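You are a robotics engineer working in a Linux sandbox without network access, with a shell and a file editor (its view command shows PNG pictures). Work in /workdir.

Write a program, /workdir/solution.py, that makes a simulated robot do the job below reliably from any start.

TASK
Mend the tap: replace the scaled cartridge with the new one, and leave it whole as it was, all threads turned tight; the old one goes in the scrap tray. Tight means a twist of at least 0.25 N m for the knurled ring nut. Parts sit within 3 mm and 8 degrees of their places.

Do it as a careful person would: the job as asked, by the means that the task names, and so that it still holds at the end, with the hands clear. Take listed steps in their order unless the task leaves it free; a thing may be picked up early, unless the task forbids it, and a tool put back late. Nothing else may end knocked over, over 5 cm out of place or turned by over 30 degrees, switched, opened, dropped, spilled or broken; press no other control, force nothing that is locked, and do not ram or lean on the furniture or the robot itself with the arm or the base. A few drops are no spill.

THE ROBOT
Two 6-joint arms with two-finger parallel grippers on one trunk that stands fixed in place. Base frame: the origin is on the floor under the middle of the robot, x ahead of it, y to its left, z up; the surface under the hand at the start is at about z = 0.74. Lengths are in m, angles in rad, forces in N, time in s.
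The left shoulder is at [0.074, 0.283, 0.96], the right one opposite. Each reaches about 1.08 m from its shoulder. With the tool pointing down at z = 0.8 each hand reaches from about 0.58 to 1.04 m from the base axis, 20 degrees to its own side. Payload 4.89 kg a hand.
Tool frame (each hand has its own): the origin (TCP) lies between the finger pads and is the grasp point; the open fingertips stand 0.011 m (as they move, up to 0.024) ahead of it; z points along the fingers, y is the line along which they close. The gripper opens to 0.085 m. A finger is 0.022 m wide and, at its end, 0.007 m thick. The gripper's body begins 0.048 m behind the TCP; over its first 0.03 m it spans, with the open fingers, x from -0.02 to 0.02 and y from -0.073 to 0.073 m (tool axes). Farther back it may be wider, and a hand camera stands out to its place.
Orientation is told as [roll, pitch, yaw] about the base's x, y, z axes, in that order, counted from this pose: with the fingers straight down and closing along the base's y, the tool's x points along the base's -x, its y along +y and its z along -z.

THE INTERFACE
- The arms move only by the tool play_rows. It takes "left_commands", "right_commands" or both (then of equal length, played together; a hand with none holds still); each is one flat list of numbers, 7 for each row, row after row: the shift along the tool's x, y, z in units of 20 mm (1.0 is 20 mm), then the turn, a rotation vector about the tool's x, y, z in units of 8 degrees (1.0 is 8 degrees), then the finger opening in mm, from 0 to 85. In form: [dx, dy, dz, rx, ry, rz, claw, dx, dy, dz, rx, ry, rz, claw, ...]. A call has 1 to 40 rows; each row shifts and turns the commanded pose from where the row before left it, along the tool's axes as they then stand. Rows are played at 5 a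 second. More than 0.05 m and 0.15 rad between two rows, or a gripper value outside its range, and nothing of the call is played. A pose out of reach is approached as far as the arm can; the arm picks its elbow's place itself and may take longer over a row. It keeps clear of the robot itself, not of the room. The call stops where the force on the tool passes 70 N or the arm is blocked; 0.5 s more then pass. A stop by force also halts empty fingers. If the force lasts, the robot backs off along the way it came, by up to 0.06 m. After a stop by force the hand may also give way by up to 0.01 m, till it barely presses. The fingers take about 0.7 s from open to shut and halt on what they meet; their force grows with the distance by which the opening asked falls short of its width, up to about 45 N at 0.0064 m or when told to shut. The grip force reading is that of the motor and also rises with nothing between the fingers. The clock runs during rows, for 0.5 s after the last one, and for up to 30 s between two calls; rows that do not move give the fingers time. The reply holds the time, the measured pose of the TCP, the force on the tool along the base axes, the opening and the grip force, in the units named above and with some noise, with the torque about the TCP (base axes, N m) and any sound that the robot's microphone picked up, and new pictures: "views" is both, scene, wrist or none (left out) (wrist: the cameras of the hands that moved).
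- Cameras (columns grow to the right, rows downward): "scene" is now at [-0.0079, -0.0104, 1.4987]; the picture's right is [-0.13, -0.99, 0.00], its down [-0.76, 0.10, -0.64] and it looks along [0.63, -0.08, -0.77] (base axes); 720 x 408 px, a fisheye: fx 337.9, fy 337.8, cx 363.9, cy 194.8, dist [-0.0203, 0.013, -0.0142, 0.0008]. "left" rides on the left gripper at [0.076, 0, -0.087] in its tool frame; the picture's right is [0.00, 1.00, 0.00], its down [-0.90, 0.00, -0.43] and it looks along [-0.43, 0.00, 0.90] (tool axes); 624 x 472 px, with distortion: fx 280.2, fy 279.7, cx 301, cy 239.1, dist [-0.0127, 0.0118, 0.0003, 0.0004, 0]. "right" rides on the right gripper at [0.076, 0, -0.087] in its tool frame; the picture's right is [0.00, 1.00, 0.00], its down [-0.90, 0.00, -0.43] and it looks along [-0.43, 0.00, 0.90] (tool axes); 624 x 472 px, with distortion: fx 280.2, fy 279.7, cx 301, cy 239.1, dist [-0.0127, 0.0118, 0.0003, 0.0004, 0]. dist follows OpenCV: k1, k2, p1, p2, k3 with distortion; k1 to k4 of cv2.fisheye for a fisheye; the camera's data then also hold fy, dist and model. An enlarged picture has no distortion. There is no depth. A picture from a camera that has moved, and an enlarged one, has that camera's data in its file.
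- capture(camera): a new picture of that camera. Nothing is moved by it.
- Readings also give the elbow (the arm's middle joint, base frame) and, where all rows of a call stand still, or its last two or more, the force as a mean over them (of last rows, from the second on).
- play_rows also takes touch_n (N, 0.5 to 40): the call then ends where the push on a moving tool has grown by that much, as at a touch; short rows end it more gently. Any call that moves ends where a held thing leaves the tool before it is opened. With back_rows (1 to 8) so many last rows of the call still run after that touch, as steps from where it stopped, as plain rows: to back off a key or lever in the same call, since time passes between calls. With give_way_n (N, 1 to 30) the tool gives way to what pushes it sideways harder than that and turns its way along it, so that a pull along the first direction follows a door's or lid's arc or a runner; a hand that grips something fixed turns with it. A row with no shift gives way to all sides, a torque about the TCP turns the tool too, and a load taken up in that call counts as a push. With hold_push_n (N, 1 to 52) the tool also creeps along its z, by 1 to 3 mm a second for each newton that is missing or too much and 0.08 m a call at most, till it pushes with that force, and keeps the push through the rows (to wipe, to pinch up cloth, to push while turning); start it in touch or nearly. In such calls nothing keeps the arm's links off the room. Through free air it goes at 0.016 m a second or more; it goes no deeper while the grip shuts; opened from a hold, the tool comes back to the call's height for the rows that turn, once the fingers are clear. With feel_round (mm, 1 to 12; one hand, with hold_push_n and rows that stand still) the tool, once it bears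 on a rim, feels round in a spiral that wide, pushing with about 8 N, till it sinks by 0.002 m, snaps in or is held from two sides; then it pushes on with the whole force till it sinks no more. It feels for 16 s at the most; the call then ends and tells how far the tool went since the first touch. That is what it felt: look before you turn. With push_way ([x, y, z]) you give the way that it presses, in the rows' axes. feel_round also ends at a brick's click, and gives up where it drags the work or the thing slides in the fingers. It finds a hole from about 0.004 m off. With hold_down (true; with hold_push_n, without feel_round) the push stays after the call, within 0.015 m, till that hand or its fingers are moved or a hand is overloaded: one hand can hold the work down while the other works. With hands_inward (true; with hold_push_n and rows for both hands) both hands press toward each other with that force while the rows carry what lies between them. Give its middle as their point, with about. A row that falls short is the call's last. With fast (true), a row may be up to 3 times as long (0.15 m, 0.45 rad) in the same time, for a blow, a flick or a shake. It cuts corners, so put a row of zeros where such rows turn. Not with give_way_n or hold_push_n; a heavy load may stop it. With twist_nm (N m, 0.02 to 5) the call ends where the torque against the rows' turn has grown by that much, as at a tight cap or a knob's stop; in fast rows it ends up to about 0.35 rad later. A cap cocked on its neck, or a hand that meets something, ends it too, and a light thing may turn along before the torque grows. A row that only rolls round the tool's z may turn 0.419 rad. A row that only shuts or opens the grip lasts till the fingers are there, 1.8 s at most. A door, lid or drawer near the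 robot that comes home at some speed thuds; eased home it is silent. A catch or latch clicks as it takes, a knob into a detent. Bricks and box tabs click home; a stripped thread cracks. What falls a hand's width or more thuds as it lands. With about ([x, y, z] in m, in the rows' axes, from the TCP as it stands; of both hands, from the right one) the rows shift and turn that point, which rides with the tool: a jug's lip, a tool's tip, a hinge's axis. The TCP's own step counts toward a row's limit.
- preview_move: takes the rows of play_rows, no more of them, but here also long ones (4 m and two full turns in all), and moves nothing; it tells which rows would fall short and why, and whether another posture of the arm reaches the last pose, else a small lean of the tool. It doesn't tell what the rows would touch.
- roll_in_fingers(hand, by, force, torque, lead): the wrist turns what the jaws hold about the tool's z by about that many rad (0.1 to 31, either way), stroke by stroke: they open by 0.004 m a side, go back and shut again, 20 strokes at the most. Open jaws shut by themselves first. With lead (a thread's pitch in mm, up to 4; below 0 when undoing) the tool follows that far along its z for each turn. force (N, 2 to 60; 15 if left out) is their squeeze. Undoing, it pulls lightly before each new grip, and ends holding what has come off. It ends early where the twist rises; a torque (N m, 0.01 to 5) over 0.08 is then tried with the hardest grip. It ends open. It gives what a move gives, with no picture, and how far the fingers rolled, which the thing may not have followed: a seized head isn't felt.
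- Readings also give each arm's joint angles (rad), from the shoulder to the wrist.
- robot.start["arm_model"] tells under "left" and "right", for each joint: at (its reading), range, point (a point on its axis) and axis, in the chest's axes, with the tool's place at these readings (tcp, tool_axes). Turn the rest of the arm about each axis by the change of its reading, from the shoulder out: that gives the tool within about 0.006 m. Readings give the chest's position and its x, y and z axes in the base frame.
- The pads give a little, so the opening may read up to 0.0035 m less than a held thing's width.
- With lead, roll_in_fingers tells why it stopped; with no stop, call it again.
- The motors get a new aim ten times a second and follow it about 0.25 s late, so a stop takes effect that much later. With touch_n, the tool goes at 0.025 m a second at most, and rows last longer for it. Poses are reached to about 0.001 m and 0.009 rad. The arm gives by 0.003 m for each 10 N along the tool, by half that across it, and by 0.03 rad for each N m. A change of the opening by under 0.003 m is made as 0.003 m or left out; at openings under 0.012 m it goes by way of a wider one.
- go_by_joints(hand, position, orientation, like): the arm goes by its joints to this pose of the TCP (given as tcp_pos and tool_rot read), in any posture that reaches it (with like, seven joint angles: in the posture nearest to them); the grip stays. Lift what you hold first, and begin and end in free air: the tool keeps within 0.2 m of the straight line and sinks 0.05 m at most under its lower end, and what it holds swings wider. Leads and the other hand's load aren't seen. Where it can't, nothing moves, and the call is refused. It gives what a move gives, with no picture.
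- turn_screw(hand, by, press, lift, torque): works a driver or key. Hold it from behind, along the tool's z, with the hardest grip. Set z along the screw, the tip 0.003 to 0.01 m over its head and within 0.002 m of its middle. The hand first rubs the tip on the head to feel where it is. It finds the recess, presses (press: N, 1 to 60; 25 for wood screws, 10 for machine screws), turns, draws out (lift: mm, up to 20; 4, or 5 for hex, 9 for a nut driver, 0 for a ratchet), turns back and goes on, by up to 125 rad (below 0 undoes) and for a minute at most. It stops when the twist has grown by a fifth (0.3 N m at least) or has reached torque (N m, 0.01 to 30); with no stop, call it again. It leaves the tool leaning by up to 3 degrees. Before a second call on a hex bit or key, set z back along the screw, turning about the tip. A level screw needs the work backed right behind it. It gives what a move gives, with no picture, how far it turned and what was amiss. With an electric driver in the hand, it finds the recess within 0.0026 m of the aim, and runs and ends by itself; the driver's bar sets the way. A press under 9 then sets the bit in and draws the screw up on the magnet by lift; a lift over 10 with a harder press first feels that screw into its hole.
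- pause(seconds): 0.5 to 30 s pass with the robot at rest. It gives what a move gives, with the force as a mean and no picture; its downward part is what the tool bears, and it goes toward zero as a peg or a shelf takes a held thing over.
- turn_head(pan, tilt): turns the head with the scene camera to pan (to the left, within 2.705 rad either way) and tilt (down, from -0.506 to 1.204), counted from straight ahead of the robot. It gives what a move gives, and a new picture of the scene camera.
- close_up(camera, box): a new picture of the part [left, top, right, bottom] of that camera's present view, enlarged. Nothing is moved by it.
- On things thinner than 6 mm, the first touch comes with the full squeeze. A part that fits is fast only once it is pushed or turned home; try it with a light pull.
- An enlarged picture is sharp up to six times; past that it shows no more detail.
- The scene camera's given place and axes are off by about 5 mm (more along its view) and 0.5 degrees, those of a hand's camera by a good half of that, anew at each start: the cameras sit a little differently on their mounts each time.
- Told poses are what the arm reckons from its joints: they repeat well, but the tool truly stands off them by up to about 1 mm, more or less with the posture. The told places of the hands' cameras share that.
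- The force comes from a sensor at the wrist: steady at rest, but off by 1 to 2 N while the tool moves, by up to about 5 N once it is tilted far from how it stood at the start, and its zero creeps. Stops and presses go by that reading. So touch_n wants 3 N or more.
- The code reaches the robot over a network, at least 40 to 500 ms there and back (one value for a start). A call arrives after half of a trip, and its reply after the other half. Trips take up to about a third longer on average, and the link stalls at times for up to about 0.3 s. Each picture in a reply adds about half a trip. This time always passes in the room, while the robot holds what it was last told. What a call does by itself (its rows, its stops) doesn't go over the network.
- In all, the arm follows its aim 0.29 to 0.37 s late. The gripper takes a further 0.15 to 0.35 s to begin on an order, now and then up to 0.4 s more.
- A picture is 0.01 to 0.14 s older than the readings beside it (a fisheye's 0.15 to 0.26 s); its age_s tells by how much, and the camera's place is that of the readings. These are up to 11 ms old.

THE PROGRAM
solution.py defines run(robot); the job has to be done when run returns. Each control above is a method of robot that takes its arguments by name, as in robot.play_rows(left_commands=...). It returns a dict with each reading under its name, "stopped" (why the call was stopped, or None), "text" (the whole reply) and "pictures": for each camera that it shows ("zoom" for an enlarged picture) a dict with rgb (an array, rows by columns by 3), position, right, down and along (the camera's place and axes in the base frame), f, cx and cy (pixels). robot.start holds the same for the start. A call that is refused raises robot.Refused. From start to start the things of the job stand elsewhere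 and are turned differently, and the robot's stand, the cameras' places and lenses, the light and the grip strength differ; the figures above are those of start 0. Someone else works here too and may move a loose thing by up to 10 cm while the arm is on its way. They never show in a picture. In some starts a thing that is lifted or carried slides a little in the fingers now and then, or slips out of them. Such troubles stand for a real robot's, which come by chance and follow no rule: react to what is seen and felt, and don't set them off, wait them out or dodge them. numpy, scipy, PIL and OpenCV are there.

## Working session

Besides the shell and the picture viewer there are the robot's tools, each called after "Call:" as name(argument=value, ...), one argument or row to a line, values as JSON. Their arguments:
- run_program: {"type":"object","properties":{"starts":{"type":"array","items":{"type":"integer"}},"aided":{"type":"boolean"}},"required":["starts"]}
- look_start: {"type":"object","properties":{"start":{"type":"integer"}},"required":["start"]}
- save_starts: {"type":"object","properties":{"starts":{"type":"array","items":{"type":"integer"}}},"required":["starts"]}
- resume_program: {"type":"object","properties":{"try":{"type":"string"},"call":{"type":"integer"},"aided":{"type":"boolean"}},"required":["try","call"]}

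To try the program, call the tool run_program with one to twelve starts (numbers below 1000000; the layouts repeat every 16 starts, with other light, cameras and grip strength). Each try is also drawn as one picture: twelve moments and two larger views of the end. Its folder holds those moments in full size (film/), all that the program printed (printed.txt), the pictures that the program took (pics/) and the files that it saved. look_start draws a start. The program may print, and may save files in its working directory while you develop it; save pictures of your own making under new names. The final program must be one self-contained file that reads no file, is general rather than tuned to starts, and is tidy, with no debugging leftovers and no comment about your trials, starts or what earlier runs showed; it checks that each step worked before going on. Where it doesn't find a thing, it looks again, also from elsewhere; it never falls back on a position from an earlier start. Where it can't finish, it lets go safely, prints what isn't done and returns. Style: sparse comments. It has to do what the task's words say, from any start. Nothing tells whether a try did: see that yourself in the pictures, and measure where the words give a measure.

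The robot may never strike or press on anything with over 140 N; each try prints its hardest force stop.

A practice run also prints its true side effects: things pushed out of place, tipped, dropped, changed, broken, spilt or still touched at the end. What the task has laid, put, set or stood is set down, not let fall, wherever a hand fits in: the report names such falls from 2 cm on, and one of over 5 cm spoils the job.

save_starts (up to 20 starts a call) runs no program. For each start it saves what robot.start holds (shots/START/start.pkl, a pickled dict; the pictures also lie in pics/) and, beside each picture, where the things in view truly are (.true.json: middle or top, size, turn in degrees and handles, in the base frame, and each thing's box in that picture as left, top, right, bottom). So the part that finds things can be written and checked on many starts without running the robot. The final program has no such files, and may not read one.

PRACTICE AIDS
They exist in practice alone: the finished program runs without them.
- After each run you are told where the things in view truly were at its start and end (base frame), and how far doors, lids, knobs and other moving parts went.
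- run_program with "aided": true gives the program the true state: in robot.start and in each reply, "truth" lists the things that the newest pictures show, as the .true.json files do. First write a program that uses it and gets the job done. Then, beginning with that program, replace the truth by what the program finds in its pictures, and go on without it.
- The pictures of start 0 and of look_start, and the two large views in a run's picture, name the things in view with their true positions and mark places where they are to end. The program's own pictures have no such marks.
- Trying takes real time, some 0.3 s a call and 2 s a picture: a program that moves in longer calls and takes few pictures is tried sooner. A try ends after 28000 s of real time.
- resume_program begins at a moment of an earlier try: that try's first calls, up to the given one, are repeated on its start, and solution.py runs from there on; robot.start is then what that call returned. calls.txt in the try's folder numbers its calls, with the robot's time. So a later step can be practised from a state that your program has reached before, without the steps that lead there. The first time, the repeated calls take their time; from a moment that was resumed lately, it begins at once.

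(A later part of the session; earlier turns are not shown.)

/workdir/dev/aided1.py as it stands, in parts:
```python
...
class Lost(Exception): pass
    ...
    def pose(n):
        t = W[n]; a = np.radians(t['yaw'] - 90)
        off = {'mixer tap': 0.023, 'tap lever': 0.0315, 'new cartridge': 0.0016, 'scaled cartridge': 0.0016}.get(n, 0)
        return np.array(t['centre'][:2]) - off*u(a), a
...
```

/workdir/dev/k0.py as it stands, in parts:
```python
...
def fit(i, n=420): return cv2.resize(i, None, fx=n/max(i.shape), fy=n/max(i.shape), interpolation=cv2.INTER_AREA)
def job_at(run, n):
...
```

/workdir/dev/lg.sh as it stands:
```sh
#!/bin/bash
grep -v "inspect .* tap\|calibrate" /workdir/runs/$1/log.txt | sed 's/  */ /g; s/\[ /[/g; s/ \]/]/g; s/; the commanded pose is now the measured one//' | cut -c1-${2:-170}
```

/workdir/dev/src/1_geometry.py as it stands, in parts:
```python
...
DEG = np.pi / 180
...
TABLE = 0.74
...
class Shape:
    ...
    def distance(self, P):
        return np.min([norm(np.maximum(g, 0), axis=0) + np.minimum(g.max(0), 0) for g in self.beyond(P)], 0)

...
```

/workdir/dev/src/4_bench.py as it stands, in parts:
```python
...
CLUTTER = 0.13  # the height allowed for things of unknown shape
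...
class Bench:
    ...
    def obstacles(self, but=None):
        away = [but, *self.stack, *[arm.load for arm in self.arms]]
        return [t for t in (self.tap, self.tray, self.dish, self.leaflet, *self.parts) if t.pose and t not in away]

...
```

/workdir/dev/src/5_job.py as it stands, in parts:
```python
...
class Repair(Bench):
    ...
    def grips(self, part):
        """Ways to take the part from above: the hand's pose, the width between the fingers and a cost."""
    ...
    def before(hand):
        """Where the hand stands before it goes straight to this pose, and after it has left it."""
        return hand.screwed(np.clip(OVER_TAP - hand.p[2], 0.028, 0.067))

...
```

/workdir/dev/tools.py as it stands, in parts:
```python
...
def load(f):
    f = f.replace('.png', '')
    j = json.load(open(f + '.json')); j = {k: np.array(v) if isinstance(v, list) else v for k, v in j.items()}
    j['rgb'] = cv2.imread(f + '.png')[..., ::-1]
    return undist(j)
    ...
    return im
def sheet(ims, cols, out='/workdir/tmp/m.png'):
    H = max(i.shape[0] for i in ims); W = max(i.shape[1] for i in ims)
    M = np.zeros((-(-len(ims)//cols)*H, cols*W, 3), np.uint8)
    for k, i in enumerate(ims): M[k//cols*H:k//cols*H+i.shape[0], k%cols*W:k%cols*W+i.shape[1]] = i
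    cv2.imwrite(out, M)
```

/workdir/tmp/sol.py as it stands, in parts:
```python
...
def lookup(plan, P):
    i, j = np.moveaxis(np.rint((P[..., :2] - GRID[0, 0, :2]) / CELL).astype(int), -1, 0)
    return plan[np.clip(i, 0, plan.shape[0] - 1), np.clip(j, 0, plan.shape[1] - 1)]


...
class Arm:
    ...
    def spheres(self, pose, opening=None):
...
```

Call:
run_program(
  starts=[62,63,64,65,67,68,69,70,71,72],
  aided=true,
)

```text
start 62: the program ran to its end; ended at 1115 s after 589 calls; force stops 0; side effects: none; picture: runs/036_start62/film.png
truly, at the start (base frame, m): mixer tap middle [0.813, 0.0, 0.802], turned 43.0 degrees; new cartridge middle [0.797, 0.331, 0.776], turned 125.0 degrees; chrome dome middle [0.797, 0.017, 0.871], turned 43.0 degrees; tap lever middle [0.819, -0.006, 0.906], turned 43.0 degrees; tap scrap top [0.734, -0.24, 0.744], turned 76.0 degrees; leaflet middle [0.499, 0.242, 0.873], turned 88.0 degrees; small teal t-shirt middle [0.497, -0.121, 0.777], its own corners (two of the hem, then the upper outer ends) [[0.427, -0.122, 0.742], [0.481, -0.123, 0.741], [0.524, -0.216, 0.741], [0.437, -0.04, 0.745]], the middle of its top edge [0.588, -0.128, 0.741], 20% lying open
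truly, at the end (base frame, m): mixer tap middle [0.813, 0.0, 0.802], turned 43.0 degrees; new cartridge middle [0.798, 0.016, 0.872], turned 40.0 degrees; chrome dome middle [0.797, 0.017, 0.871], turned -23.0 degrees; tap lever middle [0.819, -0.006, 0.906], turned 43.0 degrees; scaled cartridge middle [0.733, -0.237, 0.761], turned -139.0 degrees; tap scrap top [0.734, -0.24, 0.744], turned 76.0 degrees
Setback: the lever slipped out of the fingers
Setback: the dome slipped out of the fingers
Setback: the left arm finds no clear way
Setback: the fingers met something on their way to the dome
Setback: the fingers met something on their way to the dome
Setback: the old cartridge slipped out of the fingers

start 63: the program ran to its end; ended at 248 s after 126 calls; force stops 0; side effects: none; picture: runs/036_start63/film.png
truly, at the start (base frame, m): mixer tap middle [0.848, 0.04, 0.802], turned 104.0 degrees; new cartridge middle [0.8, 0.237, 0.776], turned 100.0 degrees; chrome dome middle [0.826, 0.035, 0.871], turned 104.0 degrees; tap lever middle [0.856, 0.042, 0.906], turned 104.0 degrees; tap scrap top [0.929, -0.165, 0.744], turned 124.0 degrees; leaflet middle [0.528, 0.211, 0.873], turned 79.0 degrees; small teal t-shirt middle [0.547, -0.171, 0.777], its own corners (two of the hem, then the upper outer ends) [[0.477, -0.172, 0.742], [0.531, -0.173, 0.741], [0.574, -0.266, 0.741], [0.487, -0.09, 0.745]], the middle of its top edge [0.638, -0.178, 0.741], 20% lying open
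truly, at the end (base frame, m): mixer tap middle [0.848, 0.04, 0.802], turned 104.0 degrees; new cartridge middle [0.8, 0.237, 0.776], turned 100.0 degrees; chrome dome middle [0.826, 0.035, 0.871], turned 104.0 degrees; tap lever middle [0.74, -0.028, 0.753], turned -161.0 degrees; scaled cartridge middle [0.827, 0.035, 0.872], turned 104.0 degrees; tap scrap top [0.929, -0.165, 0.744], turned 124.0 degrees
Setback: the lever slipped out of the fingers
Setback: no hand can get at the lever
Setback: no hand can get at the lever
Setback: no hand can get at the lever
Setback: no hand can get at the lever
Setback: no hand can get at the lever
Not done: take off the lever
Not done: take off the dome
Not done: take off the ring nut
Not done: scrap the old cartridge
Not done: fit the new cartridge
Not done: fit the ring nut
Not done: fit the dome
Not done: fit the lever

start 64: the program ran to its end; ended at 280 s after 136 calls; force stops 0; side effects: none; picture: runs/036_start64/film.png
truly, at the start (base frame, m): mixer tap middle [0.794, 0.075, 0.802], turned 116.0 degrees; new cartridge middle [0.794, 0.323, 0.776], turned 74.0 degrees; chrome dome middle [0.773, 0.065, 0.871], turned 116.0 degrees; tap lever middle [0.802, 0.079, 0.906], turned 116.0 degrees; tap scrap top [0.671, -0.234, 0.744], turned 95.0 degrees; small teal t-shirt middle [0.497, -0.121, 0.777], its own corners (two of the hem, then the upper outer ends) [[0.427, -0.122, 0.742], [0.481, -0.123, 0.741], [0.524, -0.216, 0.741], [0.437, -0.04, 0.745]], the middle of its top edge [0.588, -0.128, 0.741], 20% lying open; leaflet middle [0.511, 0.208, 0.873], turned 92.0 degrees; scrap tray middle [0.671, -0.234, 0.754], turned 95.0 degrees; white spares dish middle [0.793, 0.323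, 0.746], turned 74.0 degrees
truly, at the end (base frame, m): mixer tap middle [0.794, 0.075, 0.802], turned 116.0 degrees; new cartridge middle [0.794, 0.323, 0.776], turned 74.0 degrees; chrome dome middle [0.773, 0.065, 0.871], turned 116.0 degrees; tap lever middle [0.63, 0.35, 0.753], turned -5.0 degrees; scaled cartridge middle [0.775, 0.065, 0.872], turned 116.0 degrees; tap scrap top [0.671, -0.234, 0.744], turned 95.0 degrees
Setback: the lever slipped out of the fingers
Setback: no hand can get at the lever
Setback: no hand can get at the lever
Setback: no hand can get at the lever
Setback: no hand can get at the lever
Setback: no hand can get at the lever
Not done: take off the lever
Not done: take off the dome
Not done: take off the ring nut
Not done: scrap the old cartridge
Not done: fit the new cartridge
Not done: fit the ring nut
Not done: fit the dome
Not done: fit the lever

start 65: the program ran to its end; ended at 1202 s after 624 calls; force stops 0; side effects: tap worn was dropped, not set down; picture: runs/036_start65/film.png
truly, at the start (base frame, m): mixer tap middle [0.858, 0.012, 0.802], turned 94.0 degrees; new cartridge middle [0.833, 0.237, 0.776], turned 80.0 degrees; chrome dome middle [0.835, 0.011, 0.871], turned 94.0 degrees; tap lever middle [0.866, 0.013, 0.906], turned 94.0 degrees; tap scrap top [0.781, -0.265, 0.744], turned 113.0 degrees; leaflet middle [0.501, 0.142, 0.873], turned 90.0 degrees; small teal t-shirt middle [0.547, -0.221, 0.777], its own corners (two of the hem, then the upper outer ends) [[0.477, -0.222, 0.742], [0.532, -0.223, 0.741], [0.574, -0.315, 0.741], [0.487, -0.14, 0.745]], the middle of its top edge [0.638, -0.228, 0.741], 20% lying open; white spares dish middle [0.832, 0.237, 0.746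], turned 80.0 degrees
truly, at the end (base frame, m): mixer tap middle [0.858, 0.012, 0.802], turned 94.0 degrees; new cartridge middle [0.833, 0.237, 0.776], turned 80.0 degrees; knurled ring nut middle [0.694, 0.251, 0.752], turned 95.0 degrees; chrome dome middle [0.705, 0.141, 0.759], turned 127.0 degrees; tap lever middle [0.707, -0.035, 0.756], turned 35.0 degrees; scaled cartridge middle [0.756, -0.096, 0.769], turned 74.0 degrees; tap scrap top [0.781, -0.265, 0.744], turned 113.0 degrees
Setback: the lever slipped out of the fingers
Setback: the dome slipped out of the fingers
Setback: the left arm finds no clear way
Setback: the old cartridge slipped out of the fingers
Setback: no hand can get at the old cartridge
Setback: no hand can get at the old cartridge
Setback: no hand can get at the old cartridge
Setback: no hand can get at the old cartridge
Setback: the right arm fell short of its goal
Not done: scrap the old cartridge
Not done: fit the new cartridge
Not done: fit the ring nut
Not done: fit the dome
Not done: fit the lever

start 67: the program ran to its end; ended at 291 s after 153 calls; force stops 0; side effects: none; picture: runs/036_start67/film.png
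truly, at the start (base frame, m): mixer tap middle [0.7, 0.125, 0.802], turned 69.0 degrees; new cartridge middle [0.657, 0.359, 0.776], turned 70.0 degrees; chrome dome middle [0.679, 0.133, 0.871], turned 69.0 degrees; tap lever middle [0.708, 0.122, 0.906], turned 69.0 degrees; tap scrap top [0.692, -0.179, 0.744], turned 75.0 degrees; scrap tray middle [0.692, -0.179, 0.754], turned 75.0 degrees; leaflet middle [0.406, 0.329, 0.873], turned 87.0 degrees; small teal t-shirt middle [0.397, -0.071, 0.777], its own corners (two of the hem, then the upper outer ends) [[0.327, -0.072, 0.742], [0.382, -0.073, 0.741], [0.424, -0.165, 0.741], [0.337, 0.01, 0.745]], the middle of its top edge [0.488, -0.078, 0.741], 20% lying open
truly, at the end (base frame, m): mixer tap middle [0.7, 0.125, 0.802], turned 69.0 degrees; new cartridge middle [0.657, 0.359, 0.776], turned 70.0 degrees; chrome dome middle [0.679, 0.133, 0.871], turned 69.0 degrees; tap lever middle [0.947, -0.233, 0.756], turned 113.0 degrees; scaled cartridge middle [0.68, 0.133, 0.872], turned 69.0 degrees; tap scrap top [0.692, -0.179, 0.744], turned 75.0 degrees
Setback: the lever slipped out of the fingers
Setback: the hands met
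Setback: the lever met nothing to stand on
Setback: the lever met nothing to stand on
Setback: the lever slipped out of the fingers
Setback: the lever slipped out of the fingers
Not done: take off the lever
Not done: take off the dome
Not done: take off the ring nut
Not done: scrap the old cartridge
Not done: fit the new cartridge
Not done: fit the ring nut
Not done: fit the dome
Not done: fit the lever

start 68: the program ran to its end; ended at 632 s after 304 calls; force stops 1, the hardest at 95 N; side effects: none; picture: runs/036_start68/film.png
truly, at the start (base frame, m): mixer tap middle [0.742, -0.009, 0.802], turned 80.0 degrees; new cartridge middle [0.842, 0.184, 0.776], turned 121.0 degrees; chrome dome middle [0.72, -0.005, 0.871], turned 80.0 degrees; tap lever middle [0.751, -0.011, 0.906], turned 80.0 degrees; tap scrap top [0.79, -0.235, 0.744], turned 128.0 degrees; small teal t-shirt middle [0.497, -0.121, 0.777], its own corners (two of the hem, then the upper outer ends) [[0.427, -0.122, 0.742], [0.481, -0.123, 0.741], [0.524, -0.216, 0.741], [0.437, -0.04, 0.745]], the middle of its top edge [0.588, -0.128, 0.741], 20% lying open; leaflet middle [0.502, 0.308, 0.873], turned 86.0 degrees; scrap tray middle [0.79, -0.235, 0.754], turned 128.0 degrees
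truly, at the end (base frame, m): mixer tap middle [0.742, -0.009, 0.802], turned 80.0 degrees; new cartridge middle [0.842, 0.184, 0.776], turned 121.0 degrees; knurled ring nut middle [0.72, -0.005, 0.867], turned 74.0 degrees; chrome dome middle [0.725, 0.01, 0.888], turned 76.0 degrees; tap lever middle [0.722, 0.16, 0.756], turned 80.0 degrees; scaled cartridge middle [0.721, -0.006, 0.872], turned 80.0 degrees; tap scrap top [0.79, -0.235, 0.744], turned 128.0 degrees; leaflet middle [0.502, 0.308, 0.873], turned 86.0 degrees
Setback: the lever slipped out of the fingers
Setback: the dome slipped out of the fingers
Setback: the dome is not where it was last seen
Setback: the dome is not where it was last seen
Setback: the right arm was stopped: stopped in row 2 (right hand): the force on the tool passed its limit at 95 N (the readings are from after the stop); the commanded pose is now the measured one
Setback: the dome is not where it was last seen
Setback: the dome is not where it was last seen
Not done: take off the dome
Not done: take off the ring nut
Not done: scrap the old cartridge
Not done: fit the new cartridge
Not done: fit the ring nut
Not done: fit the dome
Not done: fit the lever

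start 69: the program ran to its end; ended at 540 s after 296 calls; force stops 0; side effects: none; picture: runs/036_start69/film.png
truly, at the start (base frame, m): mixer tap middle [0.876, 0.11, 0.802], turned 33.0 degrees; new cartridge middle [0.783, 0.358, 0.776], turned 112.0 degrees; chrome dome middle [0.863, 0.129, 0.871], turned 33.0 degrees; tap lever middle [0.88, 0.102, 0.906], turned 33.0 degrees; tap scrap top [0.7, -0.171, 0.744], turned 121.0 degrees; leaflet middle [0.467, 0.282, 0.873], turned 87.0 degrees; small teal t-shirt middle [0.497, -0.071, 0.777], its own corners (two of the hem, then the upper outer ends) [[0.427, -0.072, 0.742], [0.481, -0.073, 0.741], [0.524, -0.166, 0.741], [0.437, 0.01, 0.745]], the middle of its top edge [0.588, -0.078, 0.741], 20% lying open; scrap tray middle [0.7, -0.171, 0.754], turned 121.0 degrees; white spares dish middle [0.782, 0.358, 0.746], turned 112.0 degrees
truly, at the end (base frame, m): mixer tap middle [0.876, 0.11, 0.802], turned 33.0 degrees; new cartridge middle [0.783, 0.358, 0.776], turned 112.0 degrees; knurled ring nut middle [0.863, 0.129, 0.867], turned 33.0 degrees; chrome dome middle [0.878, 0.131, 0.89], turned 21.0 degrees; tap lever middle [0.692, 0.069, 0.756], turned 33.0 degrees; tap scrap top [0.7, -0.171, 0.744], turned 121.0 degrees
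Setback: the lever slipped out of the fingers
Setback: the dome slipped out of the fingers
Setback: no hand can get at the dome
Setback: the left arm fell short of its goal
Setback: no hand can get at the dome
Setback: the dome is not where it was last seen
Setback: the dome is not where it was last seen
Not done: take off the dome
Not done: take off the ring nut
Not done: scrap the old cartridge
Not done: fit the new cartridge
Not done: fit the ring nut
Not done: fit the dome
Not done: fit the lever

start 70: the program ran to its end; ended at 250 s after 127 calls; force stops 0; side effects: none; picture: runs/036_start70/film.png
truly, at the start (base frame, m): mixer tap middle [0.698, -0.011, 0.802], turned 118.0 degrees; new cartridge middle [0.661, 0.223, 0.776], turned 72.0 degrees; chrome dome middle [0.678, -0.022, 0.871], turned 118.0 degrees; tap lever middle [0.706, -0.007, 0.906], turned 118.0 degrees; tap scrap top [0.615, -0.251, 0.744], turned 127.0 degrees; scrap tray middle [0.615, -0.251, 0.754], turned 127.0 degrees; leaflet middle [0.357, 0.107, 0.873], turned 99.0 degrees; small teal t-shirt middle [0.397, -0.221, 0.777], its own corners (two of the hem, then the upper outer ends) [[0.327, -0.222, 0.742], [0.382, -0.223, 0.741], [0.424, -0.315, 0.741], [0.337, -0.14, 0.745]], the middle of its top edge [0.488, -0.228, 0.741], 20% lying open; white spares dish middle [0.66, 0.224, 0.746], turned 72.0 degrees
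truly, at the end (base frame, m): mixer tap middle [0.698, -0.011, 0.802], turned 118.0 degrees; new cartridge middle [0.661, 0.223, 0.776], turned 72.0 degrees; chrome dome middle [0.678, -0.022, 0.871], turned 118.0 degrees; tap lever middle [0.693, -0.199, 0.756], turned 38.0 degrees; scaled cartridge middle [0.679, -0.021, 0.872], turned 118.0 degrees; tap scrap top [0.613, -0.253, 0.744], turned 128.0 degrees
Setback: the lever slipped out of the fingers
Setback: no hand can get at the lever
Setback: no hand can get at the lever
Setback: no hand can get at the lever
Setback: no hand can get at the lever
Setback: no hand can get at the lever
Not done: take off the lever
Not done: take off the dome
Not done: take off the ring nut
Not done: scrap the old cartridge
Not done: fit the new cartridge
Not done: fit the ring nut
Not done: fit the dome
Not done: fit the lever

start 71: the program ran to its end; ended at 435 s after 175 calls; force stops 0; side effects: none; picture: runs/036_start71/film.png
truly, at the start (base frame, m): mixer tap middle [0.839, 0.009, 0.802], turned 80.0 degrees; new cartridge middle [0.803, 0.233, 0.776], turned 61.0 degrees; chrome dome middle [0.816, 0.013, 0.871], turned 80.0 degrees; tap lever middle [0.847, 0.007, 0.906], turned 80.0 degrees; tap scrap top [0.754, -0.22, 0.744], turned 80.0 degrees; leaflet middle [0.547, 0.311, 0.873], turned 91.0 degrees; small teal t-shirt middle [0.547, -0.121, 0.777], its own corners (two of the hem, then the upper outer ends) [[0.477, -0.122, 0.742], [0.531, -0.123, 0.741], [0.574, -0.216, 0.741], [0.487, -0.04, 0.745]], the middle of its top edge [0.638, -0.128, 0.741], 20% lying open
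truly, at the end (base frame, m): mixer tap middle [0.839, 0.009, 0.802], turned 80.0 degrees; new cartridge middle [0.803, 0.233, 0.776], turned 61.0 degrees; chrome dome middle [0.816, 0.013, 0.871], turned 80.0 degrees; tap lever middle [0.429, -0.171, 0.761], turned -104.0 degrees; scaled cartridge middle [0.817, 0.012, 0.872], turned 80.0 degrees; tap scrap top [0.754, -0.22, 0.744], turned 80.0 degrees; leaflet middle [0.543, 0.312, 0.873], turned 90.0 degrees
Setback: the lever slipped out of the fingers
Setback: the lever slipped out of the fingers
Setback: no hand can get at the lever
Setback: no hand can get at the lever
Setback: no hand can get at the lever
Setback: no hand can get at the lever
Not done: take off the lever
Not done: take off the dome
Not done: take off the ring nut
Not done: scrap the old cartridge
Not done: fit the new cartridge
Not done: fit the ring nut
Not done: fit the dome
Not done: fit the lever

start 72: the program ran to its end; ended at 291 s after 166 calls; force stops 0; side effects: none; picture: runs/036_start72/film.png
truly, at the start (base frame, m): mixer tap middle [0.764, 0.146, 0.802], turned 61.0 degrees; new cartridge middle [0.769, 0.372, 0.776], turned 77.0 degrees; chrome dome middle [0.744, 0.157, 0.871], turned 61.0 degrees; tap lever middle [0.771, 0.142, 0.906], turned 61.0 degrees; tap scrap top [0.715, -0.088, 0.744], turned 81.0 degrees; small teal t-shirt middle [0.497, -0.071, 0.777], its own corners (two of the hem, then the upper outer ends) [[0.427, -0.072, 0.742], [0.481, -0.073, 0.741], [0.524, -0.166, 0.741], [0.437, 0.01, 0.745]], the middle of its top edge [0.588, -0.078, 0.741], 20% lying open; leaflet middle [0.503, 0.291, 0.873], turned 94.0 degrees; scrap tray middle [0.715, -0.088, 0.754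], turned 81.0 degrees
truly, at the end (base frame, m): mixer tap middle [0.764, 0.146, 0.802], turned 61.0 degrees; new cartridge middle [0.768, 0.371, 0.776], turned 76.0 degrees; chrome dome middle [0.744, 0.157, 0.871], turned 61.0 degrees; tap lever middle [0.872, 0.294, 0.759], turned 90.0 degrees; scaled cartridge middle [0.745, 0.157, 0.872], turned 61.0 degrees; tap scrap top [0.715, -0.088, 0.744], turned 81.0 degrees; leaflet middle [0.503, 0.291, 0.873], turned 94.0 degrees
Setback: the lever slipped out of the fingers
Setback: the hands met
Setback: the hands met
Setback: the hands met
Setback: the other hand missed the lever
Setback: the other hand missed the lever
Not done: take off the lever
Not done: take off the dome
Not done: take off the ring nut
Not done: scrap the old cartridge
Not done: fit the new cartridge
Not done: fit the ring nut
Not done: fit the dome
Not done: fit the lever
```

```bash
cd /workdir; grep -h END runs/036_*/log.txt | tr '\n' ';'; echo; grep -c "left the tool" runs/0*/log.txt 2>/dev/null | grep -v ":0" | tr '\n' ' '; for s in 63 64 70; do echo "-- $s"; dev/lg.sh 036_start$s 170 | grep -v "likely\|==" | grep -A7 DROP; done; python - <<'EOF'
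import cv2,glob,numpy as np
ims=[]
for s in (63,64,70,65,68,69):
    f=sorted(glob.glob(f'runs/036_start{s}/film/*'))
    if s==63: print(f[-4:])
EOF
```

```text
[589 1114s] END cpu 73 MB 414;[126 248s] END cpu 44 MB 310;[136 280s] END cpu 48 MB 313;[624 1202s] END cpu 139 MB 367;[153 291s] END cpu 36 MB 311;[304 632s] END cpu 68 MB 338;[296 540s] END cpu 59 MB 339;[127 250s] END cpu 44 MB 310;[175 434s] END cpu 67 MB 311;[166 291s] END cpu 23 MB 262;
runs/020_start12/log.txt:4 runs/020_start13/log.txt:4 runs/021_start12/log.txt:2 runs/021_start6/log.txt:1 runs/026_start32/log.txt:1 runs/026_start33/log.txt:1 runs/026_start35/log.txt:1 runs/030_start39/log.txt:2 runs/030_start42/log.txt:1 runs/034_start44/log.txt:1 runs/034_start46/log.txt:1 runs/035_start43/log.txt:1 runs/035_start51/log.txt:1 runs/035_start52/log.txt:1 runs/035_start54/log.txt:1 runs/035_start57/log.txt:1 runs/035_start58/log.txt:1 runs/035_start60/log.txt:1 runs/035_start61/log.txt:1 runs/036_start62/log.txt:1 runs/036_start67/log.txt:2 runs/036_start71/log.txt:1 -- 63
[33 57s] DROP lever [737.7 13. 911.2]
[34 59s] PRINT Setback: the lever slipped out of the fingers
[49 89s] look_for lever [735. -5.] 0.40 (0.40) est [729.4 2.8 768.3] tilt 176 true [0.74, -0.028, 0.753] -161.0 177 
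[49 89s] PRINT Setback: no hand can get at the lever
[67 125s] look_for lever [729. 3.] 0.44 (0.44) est [729.6 2.4 767.4] tilt 177 true [0.74, -0.028, 0.753] -161.0 177 
[67 125s] PRINT Setback: no hand can get at the lever
[85 163s] look_for lever [730. 2.] 0.43 (0.43) est [729.7 2.4 767.3] tilt 177 true [0.74, -0.028, 0.753] -161.0 177 
[85 163s] PRINT Setback: no hand can get at the lever
-- 64
[34 67s] DROP lever [744.3 161.4 956.7]
[35 68s] PRINT Setback: the lever slipped out of the fingers
[53 100s] look_for lever [744. 162.] 0.16 (0.16) est [695.3 144.1 765.8] tilt 91 true [0.63, 0.35, 0.753] -5.0 177 
[62 124s] look_for lever [630. 325.] 0.42 (0.42) est [626.8 317.5 767.6] tilt 177 true [0.63, 0.35, 0.753] -5.0 177 
[62 124s] PRINT Setback: no hand can get at the lever
[79 159s] look_for lever [627. 318.] 0.44 (0.44) est [626.2 317.7 767.7] tilt 176 true [0.63, 0.35, 0.753] -5.0 177 
[79 159s] PRINT Setback: no hand can get at the lever
[96 194s] look_for lever [626. 318.] 0.45 (0.45) est [626.2 317.7 767.5] tilt 176 true [0.63, 0.35, 0.753] -5.0 177 
-- 70
[34 66s] DROP lever [725.9 -117.3 956.7]
[35 68s] PRINT Setback: the lever slipped out of the fingers
[52 100s] look_for lever [670. -160.] 0.39 (0.39) err [-0.8 -1.1 -2.5] yaw -0.5 tilt 3.3/0 
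[52 100s] PRINT Setback: no hand can get at the lever
[69 134s] look_for lever [672. -176.] 0.35 (0.35) err [-0.6 -0.9 -1.8] yaw -0.4 tilt 2.1/0 
[69 134s] PRINT Setback: no hand can get at the lever
[85 167s] look_for lever [673. -175.] 0.33 (0.33) err [-0.4 -1. -1.8] yaw -0.3 tilt 2.1/0 
[85 167s] PRINT Setback: no hand can get at the lever
['runs/036_start63/film/08_162s.png', 'runs/036_start63/film/09_187s.png', 'runs/036_start63/film/10_223s.png', 'runs/036_start63/film/11_248s.png']
```

```bash
cd /workdir; cat dev/tools.py; cat > dev/ends.py <<'EOF'
import sys; sys.path.insert(0,'dev')
from k0 import *
ims=[]
for r in sys.argv[2:]:
    snaps,hist=pickle.load(open(f'/workdir/runs/{sys.argv[1]}_start{r}/snaps.pkl','rb'))
    im=cv2.imdecode(hist[-1][0][0],1)[120:560,60:660]; im=fit(im,460); cv2.putText(im,r,(5,25),0,.8,(255,255,0),2); ims.append(im)
while len(ims)%3: ims.append(ims[0]*0)
cv2.imwrite('tmp/m.png',np.vstack([np.hstack(ims[i:i+3]) for i in range(0,len(ims),3)])[...,::-1])
EOF
python dev/ends.py 036 63 64 65 67 68 69 70 71 72
```

```text
import json, pickle, glob, cv2, numpy as np
np.set_printoptions(precision=2, suppress=True, linewidth=200)
def load(f):
    f = f.replace('.png', '')
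    j = json.load(open(f + '.json')); j = {k: np.array(v) if isinstance(v, list) else v for k, v in j.items()}
    j['rgb'] = cv2.imread(f + '.png')[..., ::-1]
    return undist(j)
def undist(j):
    if 'dist' not in j: return j
    j = dict(j); K = np.array([[j['f'], 0, j['cx']], [0, j['fy'], j['cy']], [0, 0, 1.]]); N = K.copy(); N[1, 1] = j['f']
    size = j['rgb'].shape[1::-1]
    m = (cv2.fisheye if j['model'] == 'fisheye' else cv2).initUndistortRectifyMap(K, np.array(j.pop('dist'), float), np.eye(3), N, size, cv2.CV_32FC1)
    j['rgb'] = cv2.remap(np.ascontiguousarray(j['rgb']), *m, cv2.INTER_CUBIC, borderMode=cv2.BORDER_REPLICATE)
    return j
def draw(view, items, k=1, edges=False, crop=None, text=''):
    im = cv2.resize(view.rgb[..., ::-1], None, fx=k, fy=k, interpolation=cv2.INTER_CUBIC)
    if edges:
        for (u, v), s in zip(view.edges, view.strength):
            im[min(int((v+.5)*k), im.shape[0]-1), min(int((u+.5)*k), im.shape[1]-1)] = (255, int(255*(1-s)), 0)
    allp = []
    for shape, pose in items:
        P, T = shape.outline(pose, view.camera.p)
        if not len(P): continue
        q = view.match(P, T, 0.0002)[2]
        for (u, v), s in zip(view.project(P), q):
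            if abs(u) < 5e3 and abs(v) < 5e3: cv2.circle(im, (int(((u+.5)*k-.5)*16), int(((v+.5)*k-.5)*16)), 20, (0, 255, 0) if s > .25 else (0, 0, 255), -1, cv2.LINE_AA, 4); allp.append((u*k, v*k))
    if crop:
        a = np.array(allp); c = (a.min(0)+a.max(0))/2; s = crop/(1.15*(a.max(0)-a.min(0)).max())
        im = cv2.warpAffine(im, np.array([[s, 0, crop/2-s*c[0]], [0, s, crop/2-s*c[1]]]), (crop, crop), flags=cv2.INTER_LINEAR)
    im = np.ascontiguousarray(im); cv2.putText(im, text, (3, 13), 0, .45, (255, 0, 255), 1)
    return im
def sheet(ims, cols, out='/workdir/tmp/m.png'):
    H = max(i.shape[0] for i in ims); W = max(i.shape[1] for i in ims)
    M = np.zeros((-(-len(ims)//cols)*H, cols*W, 3), np.uint8)
    for k, i in enumerate(ims): M[k//cols*H:k//cols*H+i.shape[0], k%cols*W:k%cols*W+i.shape[1]] = i
    cv2.imwrite(out, M)
```

View /workdir/tmp/m.png

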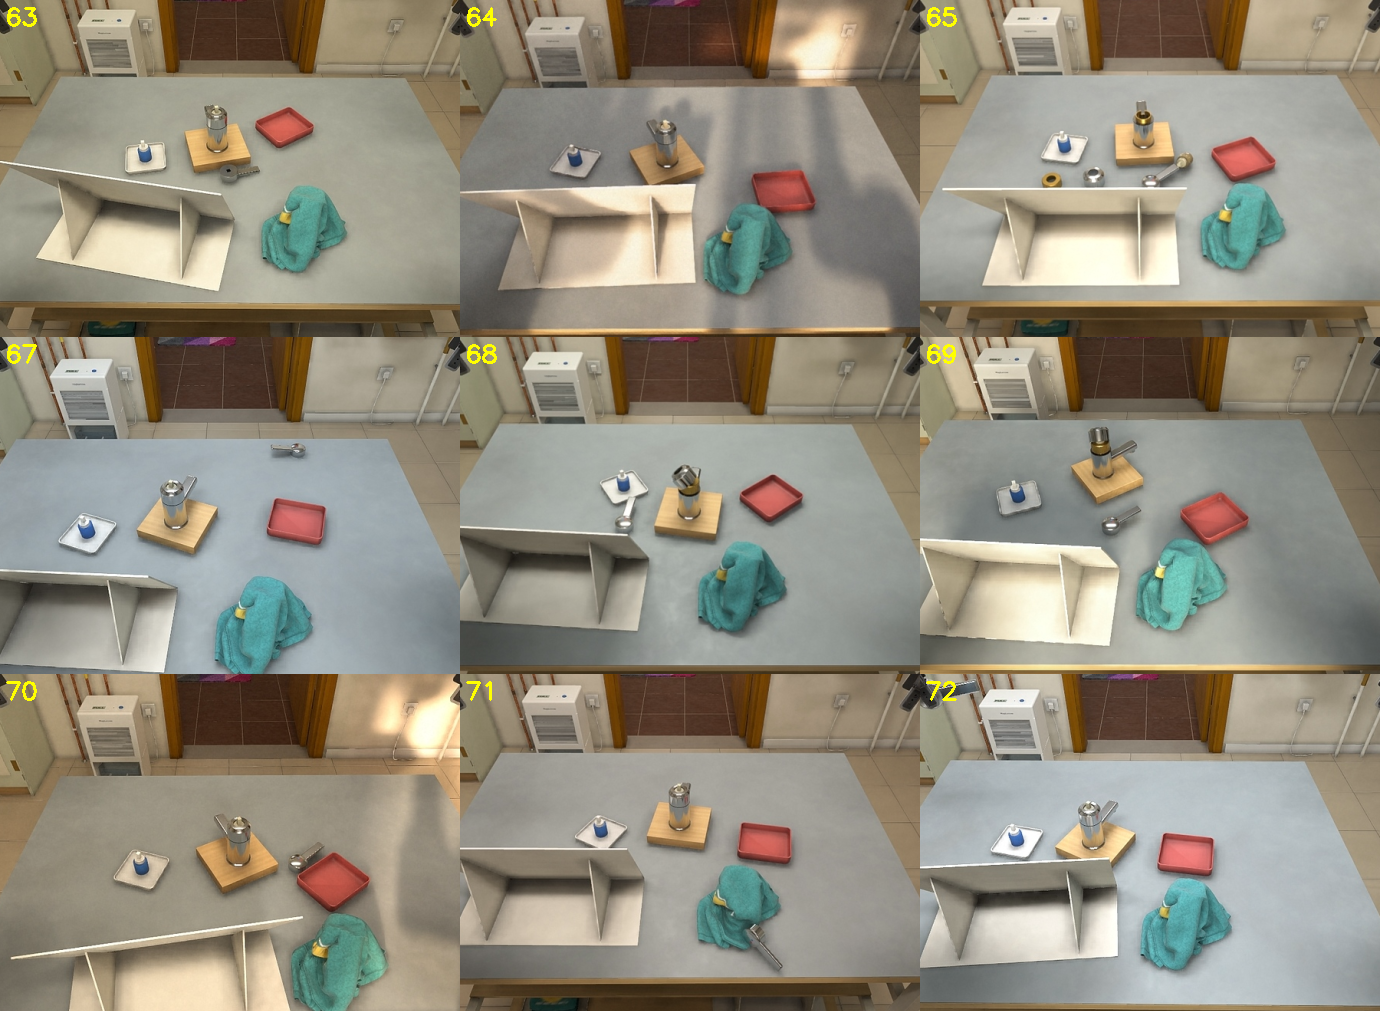

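```bash
cd /workdir; for s in 67 71 72; do echo "-- $s"; dev/lg.sh 036_start$s 230 | grep -v "likely\|== [st]\|look_for" | grep -A15 -m1 DROP | tail -13 | sed 's/^\[\([0-9]*\) [0-9]*s\]/\1/'; done
```

```text
-- 67
55 inspect left lever 0.30 est [724.9 350. 764.3] tilt 87 true [0.745, 0.379, 0.759] 82.0 90 
55 choose_grip lever left [737.8 348.3 773.] yaw 82 tilt 0 0.02 
59 == hand_over left
60 check_load left 0.41 seen [-0.8 12.8 -8.6] [86.7 10.7 -10.1] held [-0.6 12.4 -8.7] [86.7 10.7 -10.1] est [725. 349.2 831.4] tilt 87 true [0.745, 0.379, 0.825] 83.0 90 
65 check_load left 0.37 seen [1.4 12.8 -9.8] [86.3 15. -15.2] held [1. 12.3 -10.2] [86.3 15. -15.2] est [546.8 79. 1183.] tilt 90 true [0.557, 0.047, 1.176] -60.0 93 
67 PRINT Setback: the hands met
79 == hand_over left
80 check_load left 0.46 seen [-1.5 12. -10.] [86.2 15.1 -13.8] held [1. 12.3 -10.2] [86.3 15. -15.2] est [702.2 411.8 1190.3] tilt 87 true [0.702, 0.377, 1.19] 114.0 90 
85 check_load left 0.38 seen [0.2 12.6 -14.8] [85.8 18.3 -18.8] held [0. 12.3 -14.7] [85.8 18.3 -18.8] est [545.2 80.9 1179.7] tilt 90 true [0.556, 0.048, 1.171] -56.0 93 
94 hand_over left right 
97 check_load right 0.30 seen [68.6 -0.4 -49.] [1.1 0.1 179.8] held [69.2 0.3 -49.6] [1.1 0.1 179.8] err [-14.4 5.6 -9.5] yaw -0.4 tilt 0.9/4 
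100 PRINT Setback: the lever met nothing to stand on
108 check_load right 0.32 seen [71.6 0.5 -51.3] [0.4 0.2 179.9] held [71.2 0.6 -51.6] [0.4 0.2 179.9] err [-17. 5.7 -11.] yaw -0.1 tilt 0.3/3 
-- 71
58 inspect left lever 0.42 est [716.8 105.2 768.5] tilt 178 true [0.692, 0.127, 0.753] 50.0 177 
58 choose_grip lever left [716.8 105.2 767.] yaw -41 tilt 2 0.02 
63 == hand_over left
64 check_load left 0.49 seen [-0.6 -0.1 -0.] [-0.3 -179.8 0.3] held [-0. -0. 1.5] [0. -180. 0.] est [715.8 105.4 833.9] tilt 178 true [0.692, 0.127, 0.819] 50.0 177 
66 ! {'stopped': 'stopped in row 1 (left hand): the held thing left the tool', 'heard': 'thud'}
66 PRINT Setback: the lever slipped out of the fingers
116 PRINT Setback: no hand can get at the lever
135 PRINT Setback: no hand can get at the lever
153 PRINT Setback: no hand can get at the lever
169 PRINT Setback: no hand can get at the lever
175 PRINT Not done: take off the lever
175 PRINT Not done: take off the dome
175 PRINT Not done: take off the ring nut
-- 72
54 inspect left lever 0.31 est [775.6 331.9 771.7] tilt 97 true [0.792, 0.363, 0.764] 49.0 96 
54 choose_grip lever left [788.5 331.7 778.1] yaw 98 tilt 0 0.02 
58 == hand_over left
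59 check_load left 0.26 seen [-6.1 12.5 9.9] [86.9 50.2 -61.4] held [-6.4 12.3 10.5] [86.9 50.2 -61.4] est [777. 323.8 855.1] tilt 94 true [0.786, 0.363, 0.831] 94.0 91 
64 check_load left 0.32 seen [-6.5 12.5 15.1] [84.1 54.2 -64.4] held [-6.1 12.4 14.8] [84.1 54.2 -64.4] est [572.9 52.9 1227.7] tilt 89 true [0.592, 0.019, 1.197] -25.0 88 
66 PRINT Setback: the hands met
78 find scrap tray [715.4 -87.3] 82 
78 == hand_over left
79 check_load left 0.32 seen [-5.8 12.3 17.2] [83.2 55.3 -64.6] held [-5.8 12.9 17.4] [83.2 55.3 -64.6] est [696.9 424.3 1215.1] tilt 95 true [0.701, 0.378, 1.195] 119.0 90 
84 check_load left 0.29 seen [-4.8 13.3 15.9] [86. 50.4 -58.3] held [-5.2 13.1 16.2] [86. 50.4 -58.3] est [573.6 52.4 1221.6] tilt 91 true [0.593, 0.016, 1.193] -18.0 87 
86 PRINT Setback: the hands met
98 == hand_over left
99 check_load left 0.26 seen [-5.7 13.3 17.8] [88.3 45.6 -51.3] held [-6.3 13.3 17.6] [88.3 45.6 -51.3] est [697.7 424.8 1215.7] tilt 96 true [0.702, 0.378, 1.195] 119.0 90 
```

```bash
cd /workdir; cat > dev/k9.py <<'EOF'
import sys; sys.path.insert(0,'dev')
from k0 import *
np.set_printoptions(precision=3,suppress=True,linewidth=200)
def why(job,arm,pose,opening,part):
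    b=arm.spheres(pose,opening)
    if b is None: return -1,'reach'
    P,r=b[:,:3],b[:,3]
    d={t.name:t.distance(P)-r for t in job.obstacles(part)}; d['table']=P[:,2]-TABLE-r; d['clutter']=np.hypot(lookup(job.from_clutter,P),np.maximum(P[:,2]-TABLE-CLUTTER,0))-r
    k=min(d,key=lambda k:d[k].min()); return round(float(d[k].min()*1000),1),f'{k}#{d[k].argmin()}'
if __name__=='__main__':
  for run,name in (('036_start63','lever'),('036_start64','lever'),('036_start70','lever'),('036_start71','lever'),('036_start65','old'),('036_start69','dome')):
    snaps,_=pickle.load(open(f'runs/{run}/snaps.pkl','rb')); n=list(snaps)[-1 if name=='lever' else -5]
    job=job_at(run,n); part=getattr(job,name); out=[]
    for arm in job.arms:
        for hand,w,c,*_ in job.grips(part):
            r=[why(job,arm,h,w+.008,part) for h in (hand,job.before(hand))]
            if all(x[1]!='reach' for x in r): out.append((*min(r),arm.name[0],round(hand.yaw/DEG),round(hand.tilt/DEG)))
    print(run,part.pose.p,round(part.pose.tilt/DEG),sorted(out)[::-1][:6])
EOF
python dev/k9.py; for s in 62 65 68 69; do echo "-- $s"; dev/lg.sh 036_start$s 130 | grep "DROP\|look_for\|PRINT S\| hand_over.* .* " | sed 's/^\[\([0-9]*\) [0-9]*s\]/\1/' | head -14; done
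```

```text
036_start63 [0.729 0.003 0.767] 177 [(-1.2, 'tap#34', 'r', 138, 12), (-1.2, 'tap#34', 'l', 138, 12), (-1.2, 'tap#28', 'r', -42, 12), (-1.2, 'tap#28', 'l', -42, 12), (-1.3, 'tap#32', 'r', 138, 18), (-1.3, 'tap#32', 'l', 138, 18)]
036_start64 [0.626 0.318 0.768] 176 [(-6.7, 'leaflet#33', 'l', -125, 41), (-6.7, 'leaflet#25', 'l', 55, 41), (-7.0, 'leaflet#33', 'r', -64, 17), (-7.0, 'leaflet#33', 'l', -64, 17), (-7.0, 'leaflet#25', 'r', 116, 17), (-7.0, 'leaflet#25', 'l', 116, 17)]
036_start70 [ 0.673 -0.175  0.739] 2 [(-0.3, 'scrap tray#35', 'r', -83, 44), (-0.5, 'scrap tray#34', 'r', -22, 29), (-0.5, 'scrap tray#34', 'l', -22, 29), (-0.5, 'scrap tray#28', 'r', 158, 29), (-0.5, 'scrap tray#28', 'l', 158, 29), (-0.9, 'scrap tray#35', 'r', -83, 29)]
036_start71 [ 0.463 -0.16   0.766] 84 [(-0.3, 'clutter#37', 'r', -135, 30), (-0.3, 'clutter#37', 'l', -135, 30), (-8.2, 'clutter#38', 'r', 45, 0), (-8.2, 'clutter#38', 'l', 45, 0), (-8.9, 'clutter#44', 'r', -135, 15), (-8.9, 'clutter#44', 'l', -135, 15)]
036_start65 [ 0.934 -0.011  0.768] 91 [(-17.5, 'tap#37', 'r', 178, 30), (-17.5, 'tap#37', 'l', 178, 30), (-29.2, 'tap#40', 'r', 178, 45), (-29.2, 'tap#40', 'l', 178, 45), (-35.1, 'tap#44', 'r', -2, 45), (-35.1, 'tap#44', 'l', -2, 45)]
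036_start69 [0.882 0.083 0.793] 89 [(-6.4, 'tap#39', 'l', 122, 0), (-9.4, 'tap#44', 'l', -58, 0), (-24.1, 'tap#36', 'l', -148, 45), (-24.1, 'tap#29', 'r', 32, 45), (-24.1, 'tap#29', 'l', 32, 45), (-26.4, 'tap#39', 'l', 122, 15)]
-- 62
34 DROP lever [758.7 113.3 960.]
35 PRINT Setback: the lever slipped out of the fingers
53 look_for lever [680. 140.] 0.29 (0.29) err [-0.7 0.4 0.6] yaw 0.3 tilt 0.7/0 
102 DROP dome [796.9 17.4 961.5]
103 PRINT Setback: the dome slipped out of the fingers
119 look_for dome [797. 17.] 0.20 (0.20) est [797.1 17.7 845.4] tilt 0 true [0.879, 0.025, 0.789] 152.0 180 
125 look_for dome [885. -5.] 0.28 (0.28) est [876.9 24.8 807.6] tilt 179 true [0.879, 0.025, 0.789] 152.0 180 
134 PRINT Setback: the left arm finds no clear way
151 look_for dome [878. 25.] 0.39 (0.39) est [878.1 25.6 808.7] tilt 179 true [0.879, 0.025, 0.789] 152.0 180 
159 PRINT Setback: the fingers met something on their way to the dome
175 look_for dome [878. 26.] 0.41 (0.41) est [878. 25.6 808.9] tilt 179 true [0.879, 0.025, 0.789] 152.0 180 
183 PRINT Setback: the fingers met something on their way to the dome
200 look_for dome [878. 26.] 0.38 (0.38) est [878. 25.7 808.7] tilt 179 true [0.879, 0.025, 0.789] 152.0 180 
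225 hand_over left right 
-- 65
32 DROP lever [769.3 75.1 925.]
33 PRINT Setback: the lever slipped out of the fingers
51 look_for lever [690. 80.] 0.41 (0.41) est [683.3 78.1 768.2] tilt 179 true [0.654, 0.067, 0.753] 111.0 177 
76 hand_over left right 
133 DROP dome [834.3 10.3 961.5]
134 PRINT Setback: the dome slipped out of the fingers
137 PRINT Setback: the left arm finds no clear way
152 look_for dome [834. 10.] 0.39 (0.39) err [0.2 -1. 1.3] yaw -2.7 tilt 0.3/0 
267 DROP old cartridge [806.9 -130. 944.]
268 PRINT Setback: the old cartridge slipped out of the fingers
284 look_for old cartridge [765. -105.] 0.00 (0.13) est [748. -91.9 757.2] tilt 86 true [0.756, -0.096, 0.769] 74.0 67 
286 look_for old cartridge [880. -125.] 0.00 (0.11) est [840.4 -115.3 757.3] tilt 90 true [0.756, -0.096, 0.769] 74.0 67 
294 look_for old cartridge [806. -130.] 0.21 (0.21) est [745.3 -91.4 767.7] tilt 98 true [0.756, -0.096, 0.769] 74.0 67 
299 look_for old cartridge [1005. 15.] 0.23 (0.23) est [934. -10.6 768.] tilt 91 true [0.756, -0.096, 0.769] 74.0 67 
-- 68
34 DROP lever [705.7 88.8 917.1]
35 PRINT Setback: the lever slipped out of the fingers
52 look_for lever [630. 200.] 0.34 (0.34) err [-0.3 -0.9 1.7] yaw -0.0 tilt 0.9/0 
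101 DROP dome [719.4 -6. 961.5]
102 PRINT Setback: the dome slipped out of the fingers
120 look_for dome [719. -6.] 0.14 (0.14) est [722.8 5.1 865.3] tilt 2 true [0.721, 0.011, 0.888] 82.0 40 
129 look_for dome [740. 120.] 0.20 (0.20) est [746. 143.6 764.4] tilt 88 true [0.721, 0.011, 0.888] 82.0 40 
138 look_for dome [855. -5.] 0.20 (0.20) est [799.2 -46.9 769.2] tilt 89 true [0.721, 0.011, 0.888] 82.0 40 
146 look_for dome [750. -175.] 0.24 (0.24) est [830.7 -188.5 773.1] tilt 89 true [0.721, 0.011, 0.888] 82.0 40 
149 PRINT Setback: the dome is not where it was last seen
166 look_for dome [831. -189.] 0.16 (0.16) est [812.3 -167.1 765.8] tilt 92 true [0.721, 0.011, 0.888] 82.0 40 
175 look_for dome [750. -170.] 0.22 (0.22) est [820.8 -175.4 772.4] tilt 89 true [0.721, 0.011, 0.888] 82.0 40 
183 look_for dome [792. -238.] 0.16 (0.16) est [760.2 -291.8 763.2] tilt 87 true [0.721, 0.011, 0.888] 82.0 40 
192 look_for dome [855. -5.] 0.14 (0.14) est [776. -17.2 796.9] tilt 88 true [0.721, 0.011, 0.888] 82.0 40 
-- 69
35 DROP lever [767.6 79.4 956.7]
36 PRINT Setback: the lever slipped out of the fingers
53 look_for lever [705. 170.] 0.39 (0.39) est [711.2 161.7 767.8] tilt 177 true [0.694, 0.189, 0.753] 33.0 177 
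76 hand_over left right 
135 DROP dome [862.5 129.1 961.5]
136 PRINT Setback: the dome slipped out of the fingers
152 look_for dome [863. 129.] 0.16 (0.16) est [867.1 128.7 850.2] tilt 2 true [0.879, 0.133, 0.889] 36.0 38 
156 look_for dome [900. 55.] 0.16 (0.16) est [875.5 101.9 799.4] tilt 90 true [0.879, 0.133, 0.889] 36.0 38 
158 look_for dome [1015. 155.] 0.47 (0.47) est [1051.9 165. 771.] tilt 90 true [0.879, 0.133, 0.889] 36.0 38 
158 PRINT Setback: no hand can get at the dome
170 look_for dome [1052. 165.] 0.27 (0.27) est [1106.7 204.4 768.6] tilt 90 true [0.879, 0.133, 0.889] 36.0 38 
174 PRINT Setback: the left arm fell short of its goal
186 look_for dome [1052. 165.] 0.27 (0.27) est [1109.5 202.9 764.8] tilt 90 true [0.878, 0.133, 0.889] 38.0 38 
189 look_for dome [933. 132.] 0.31 (0.31) est [881.6 83.1 793.1] tilt 89 true [0.878, 0.133, 0.889] 37.0 38 
```

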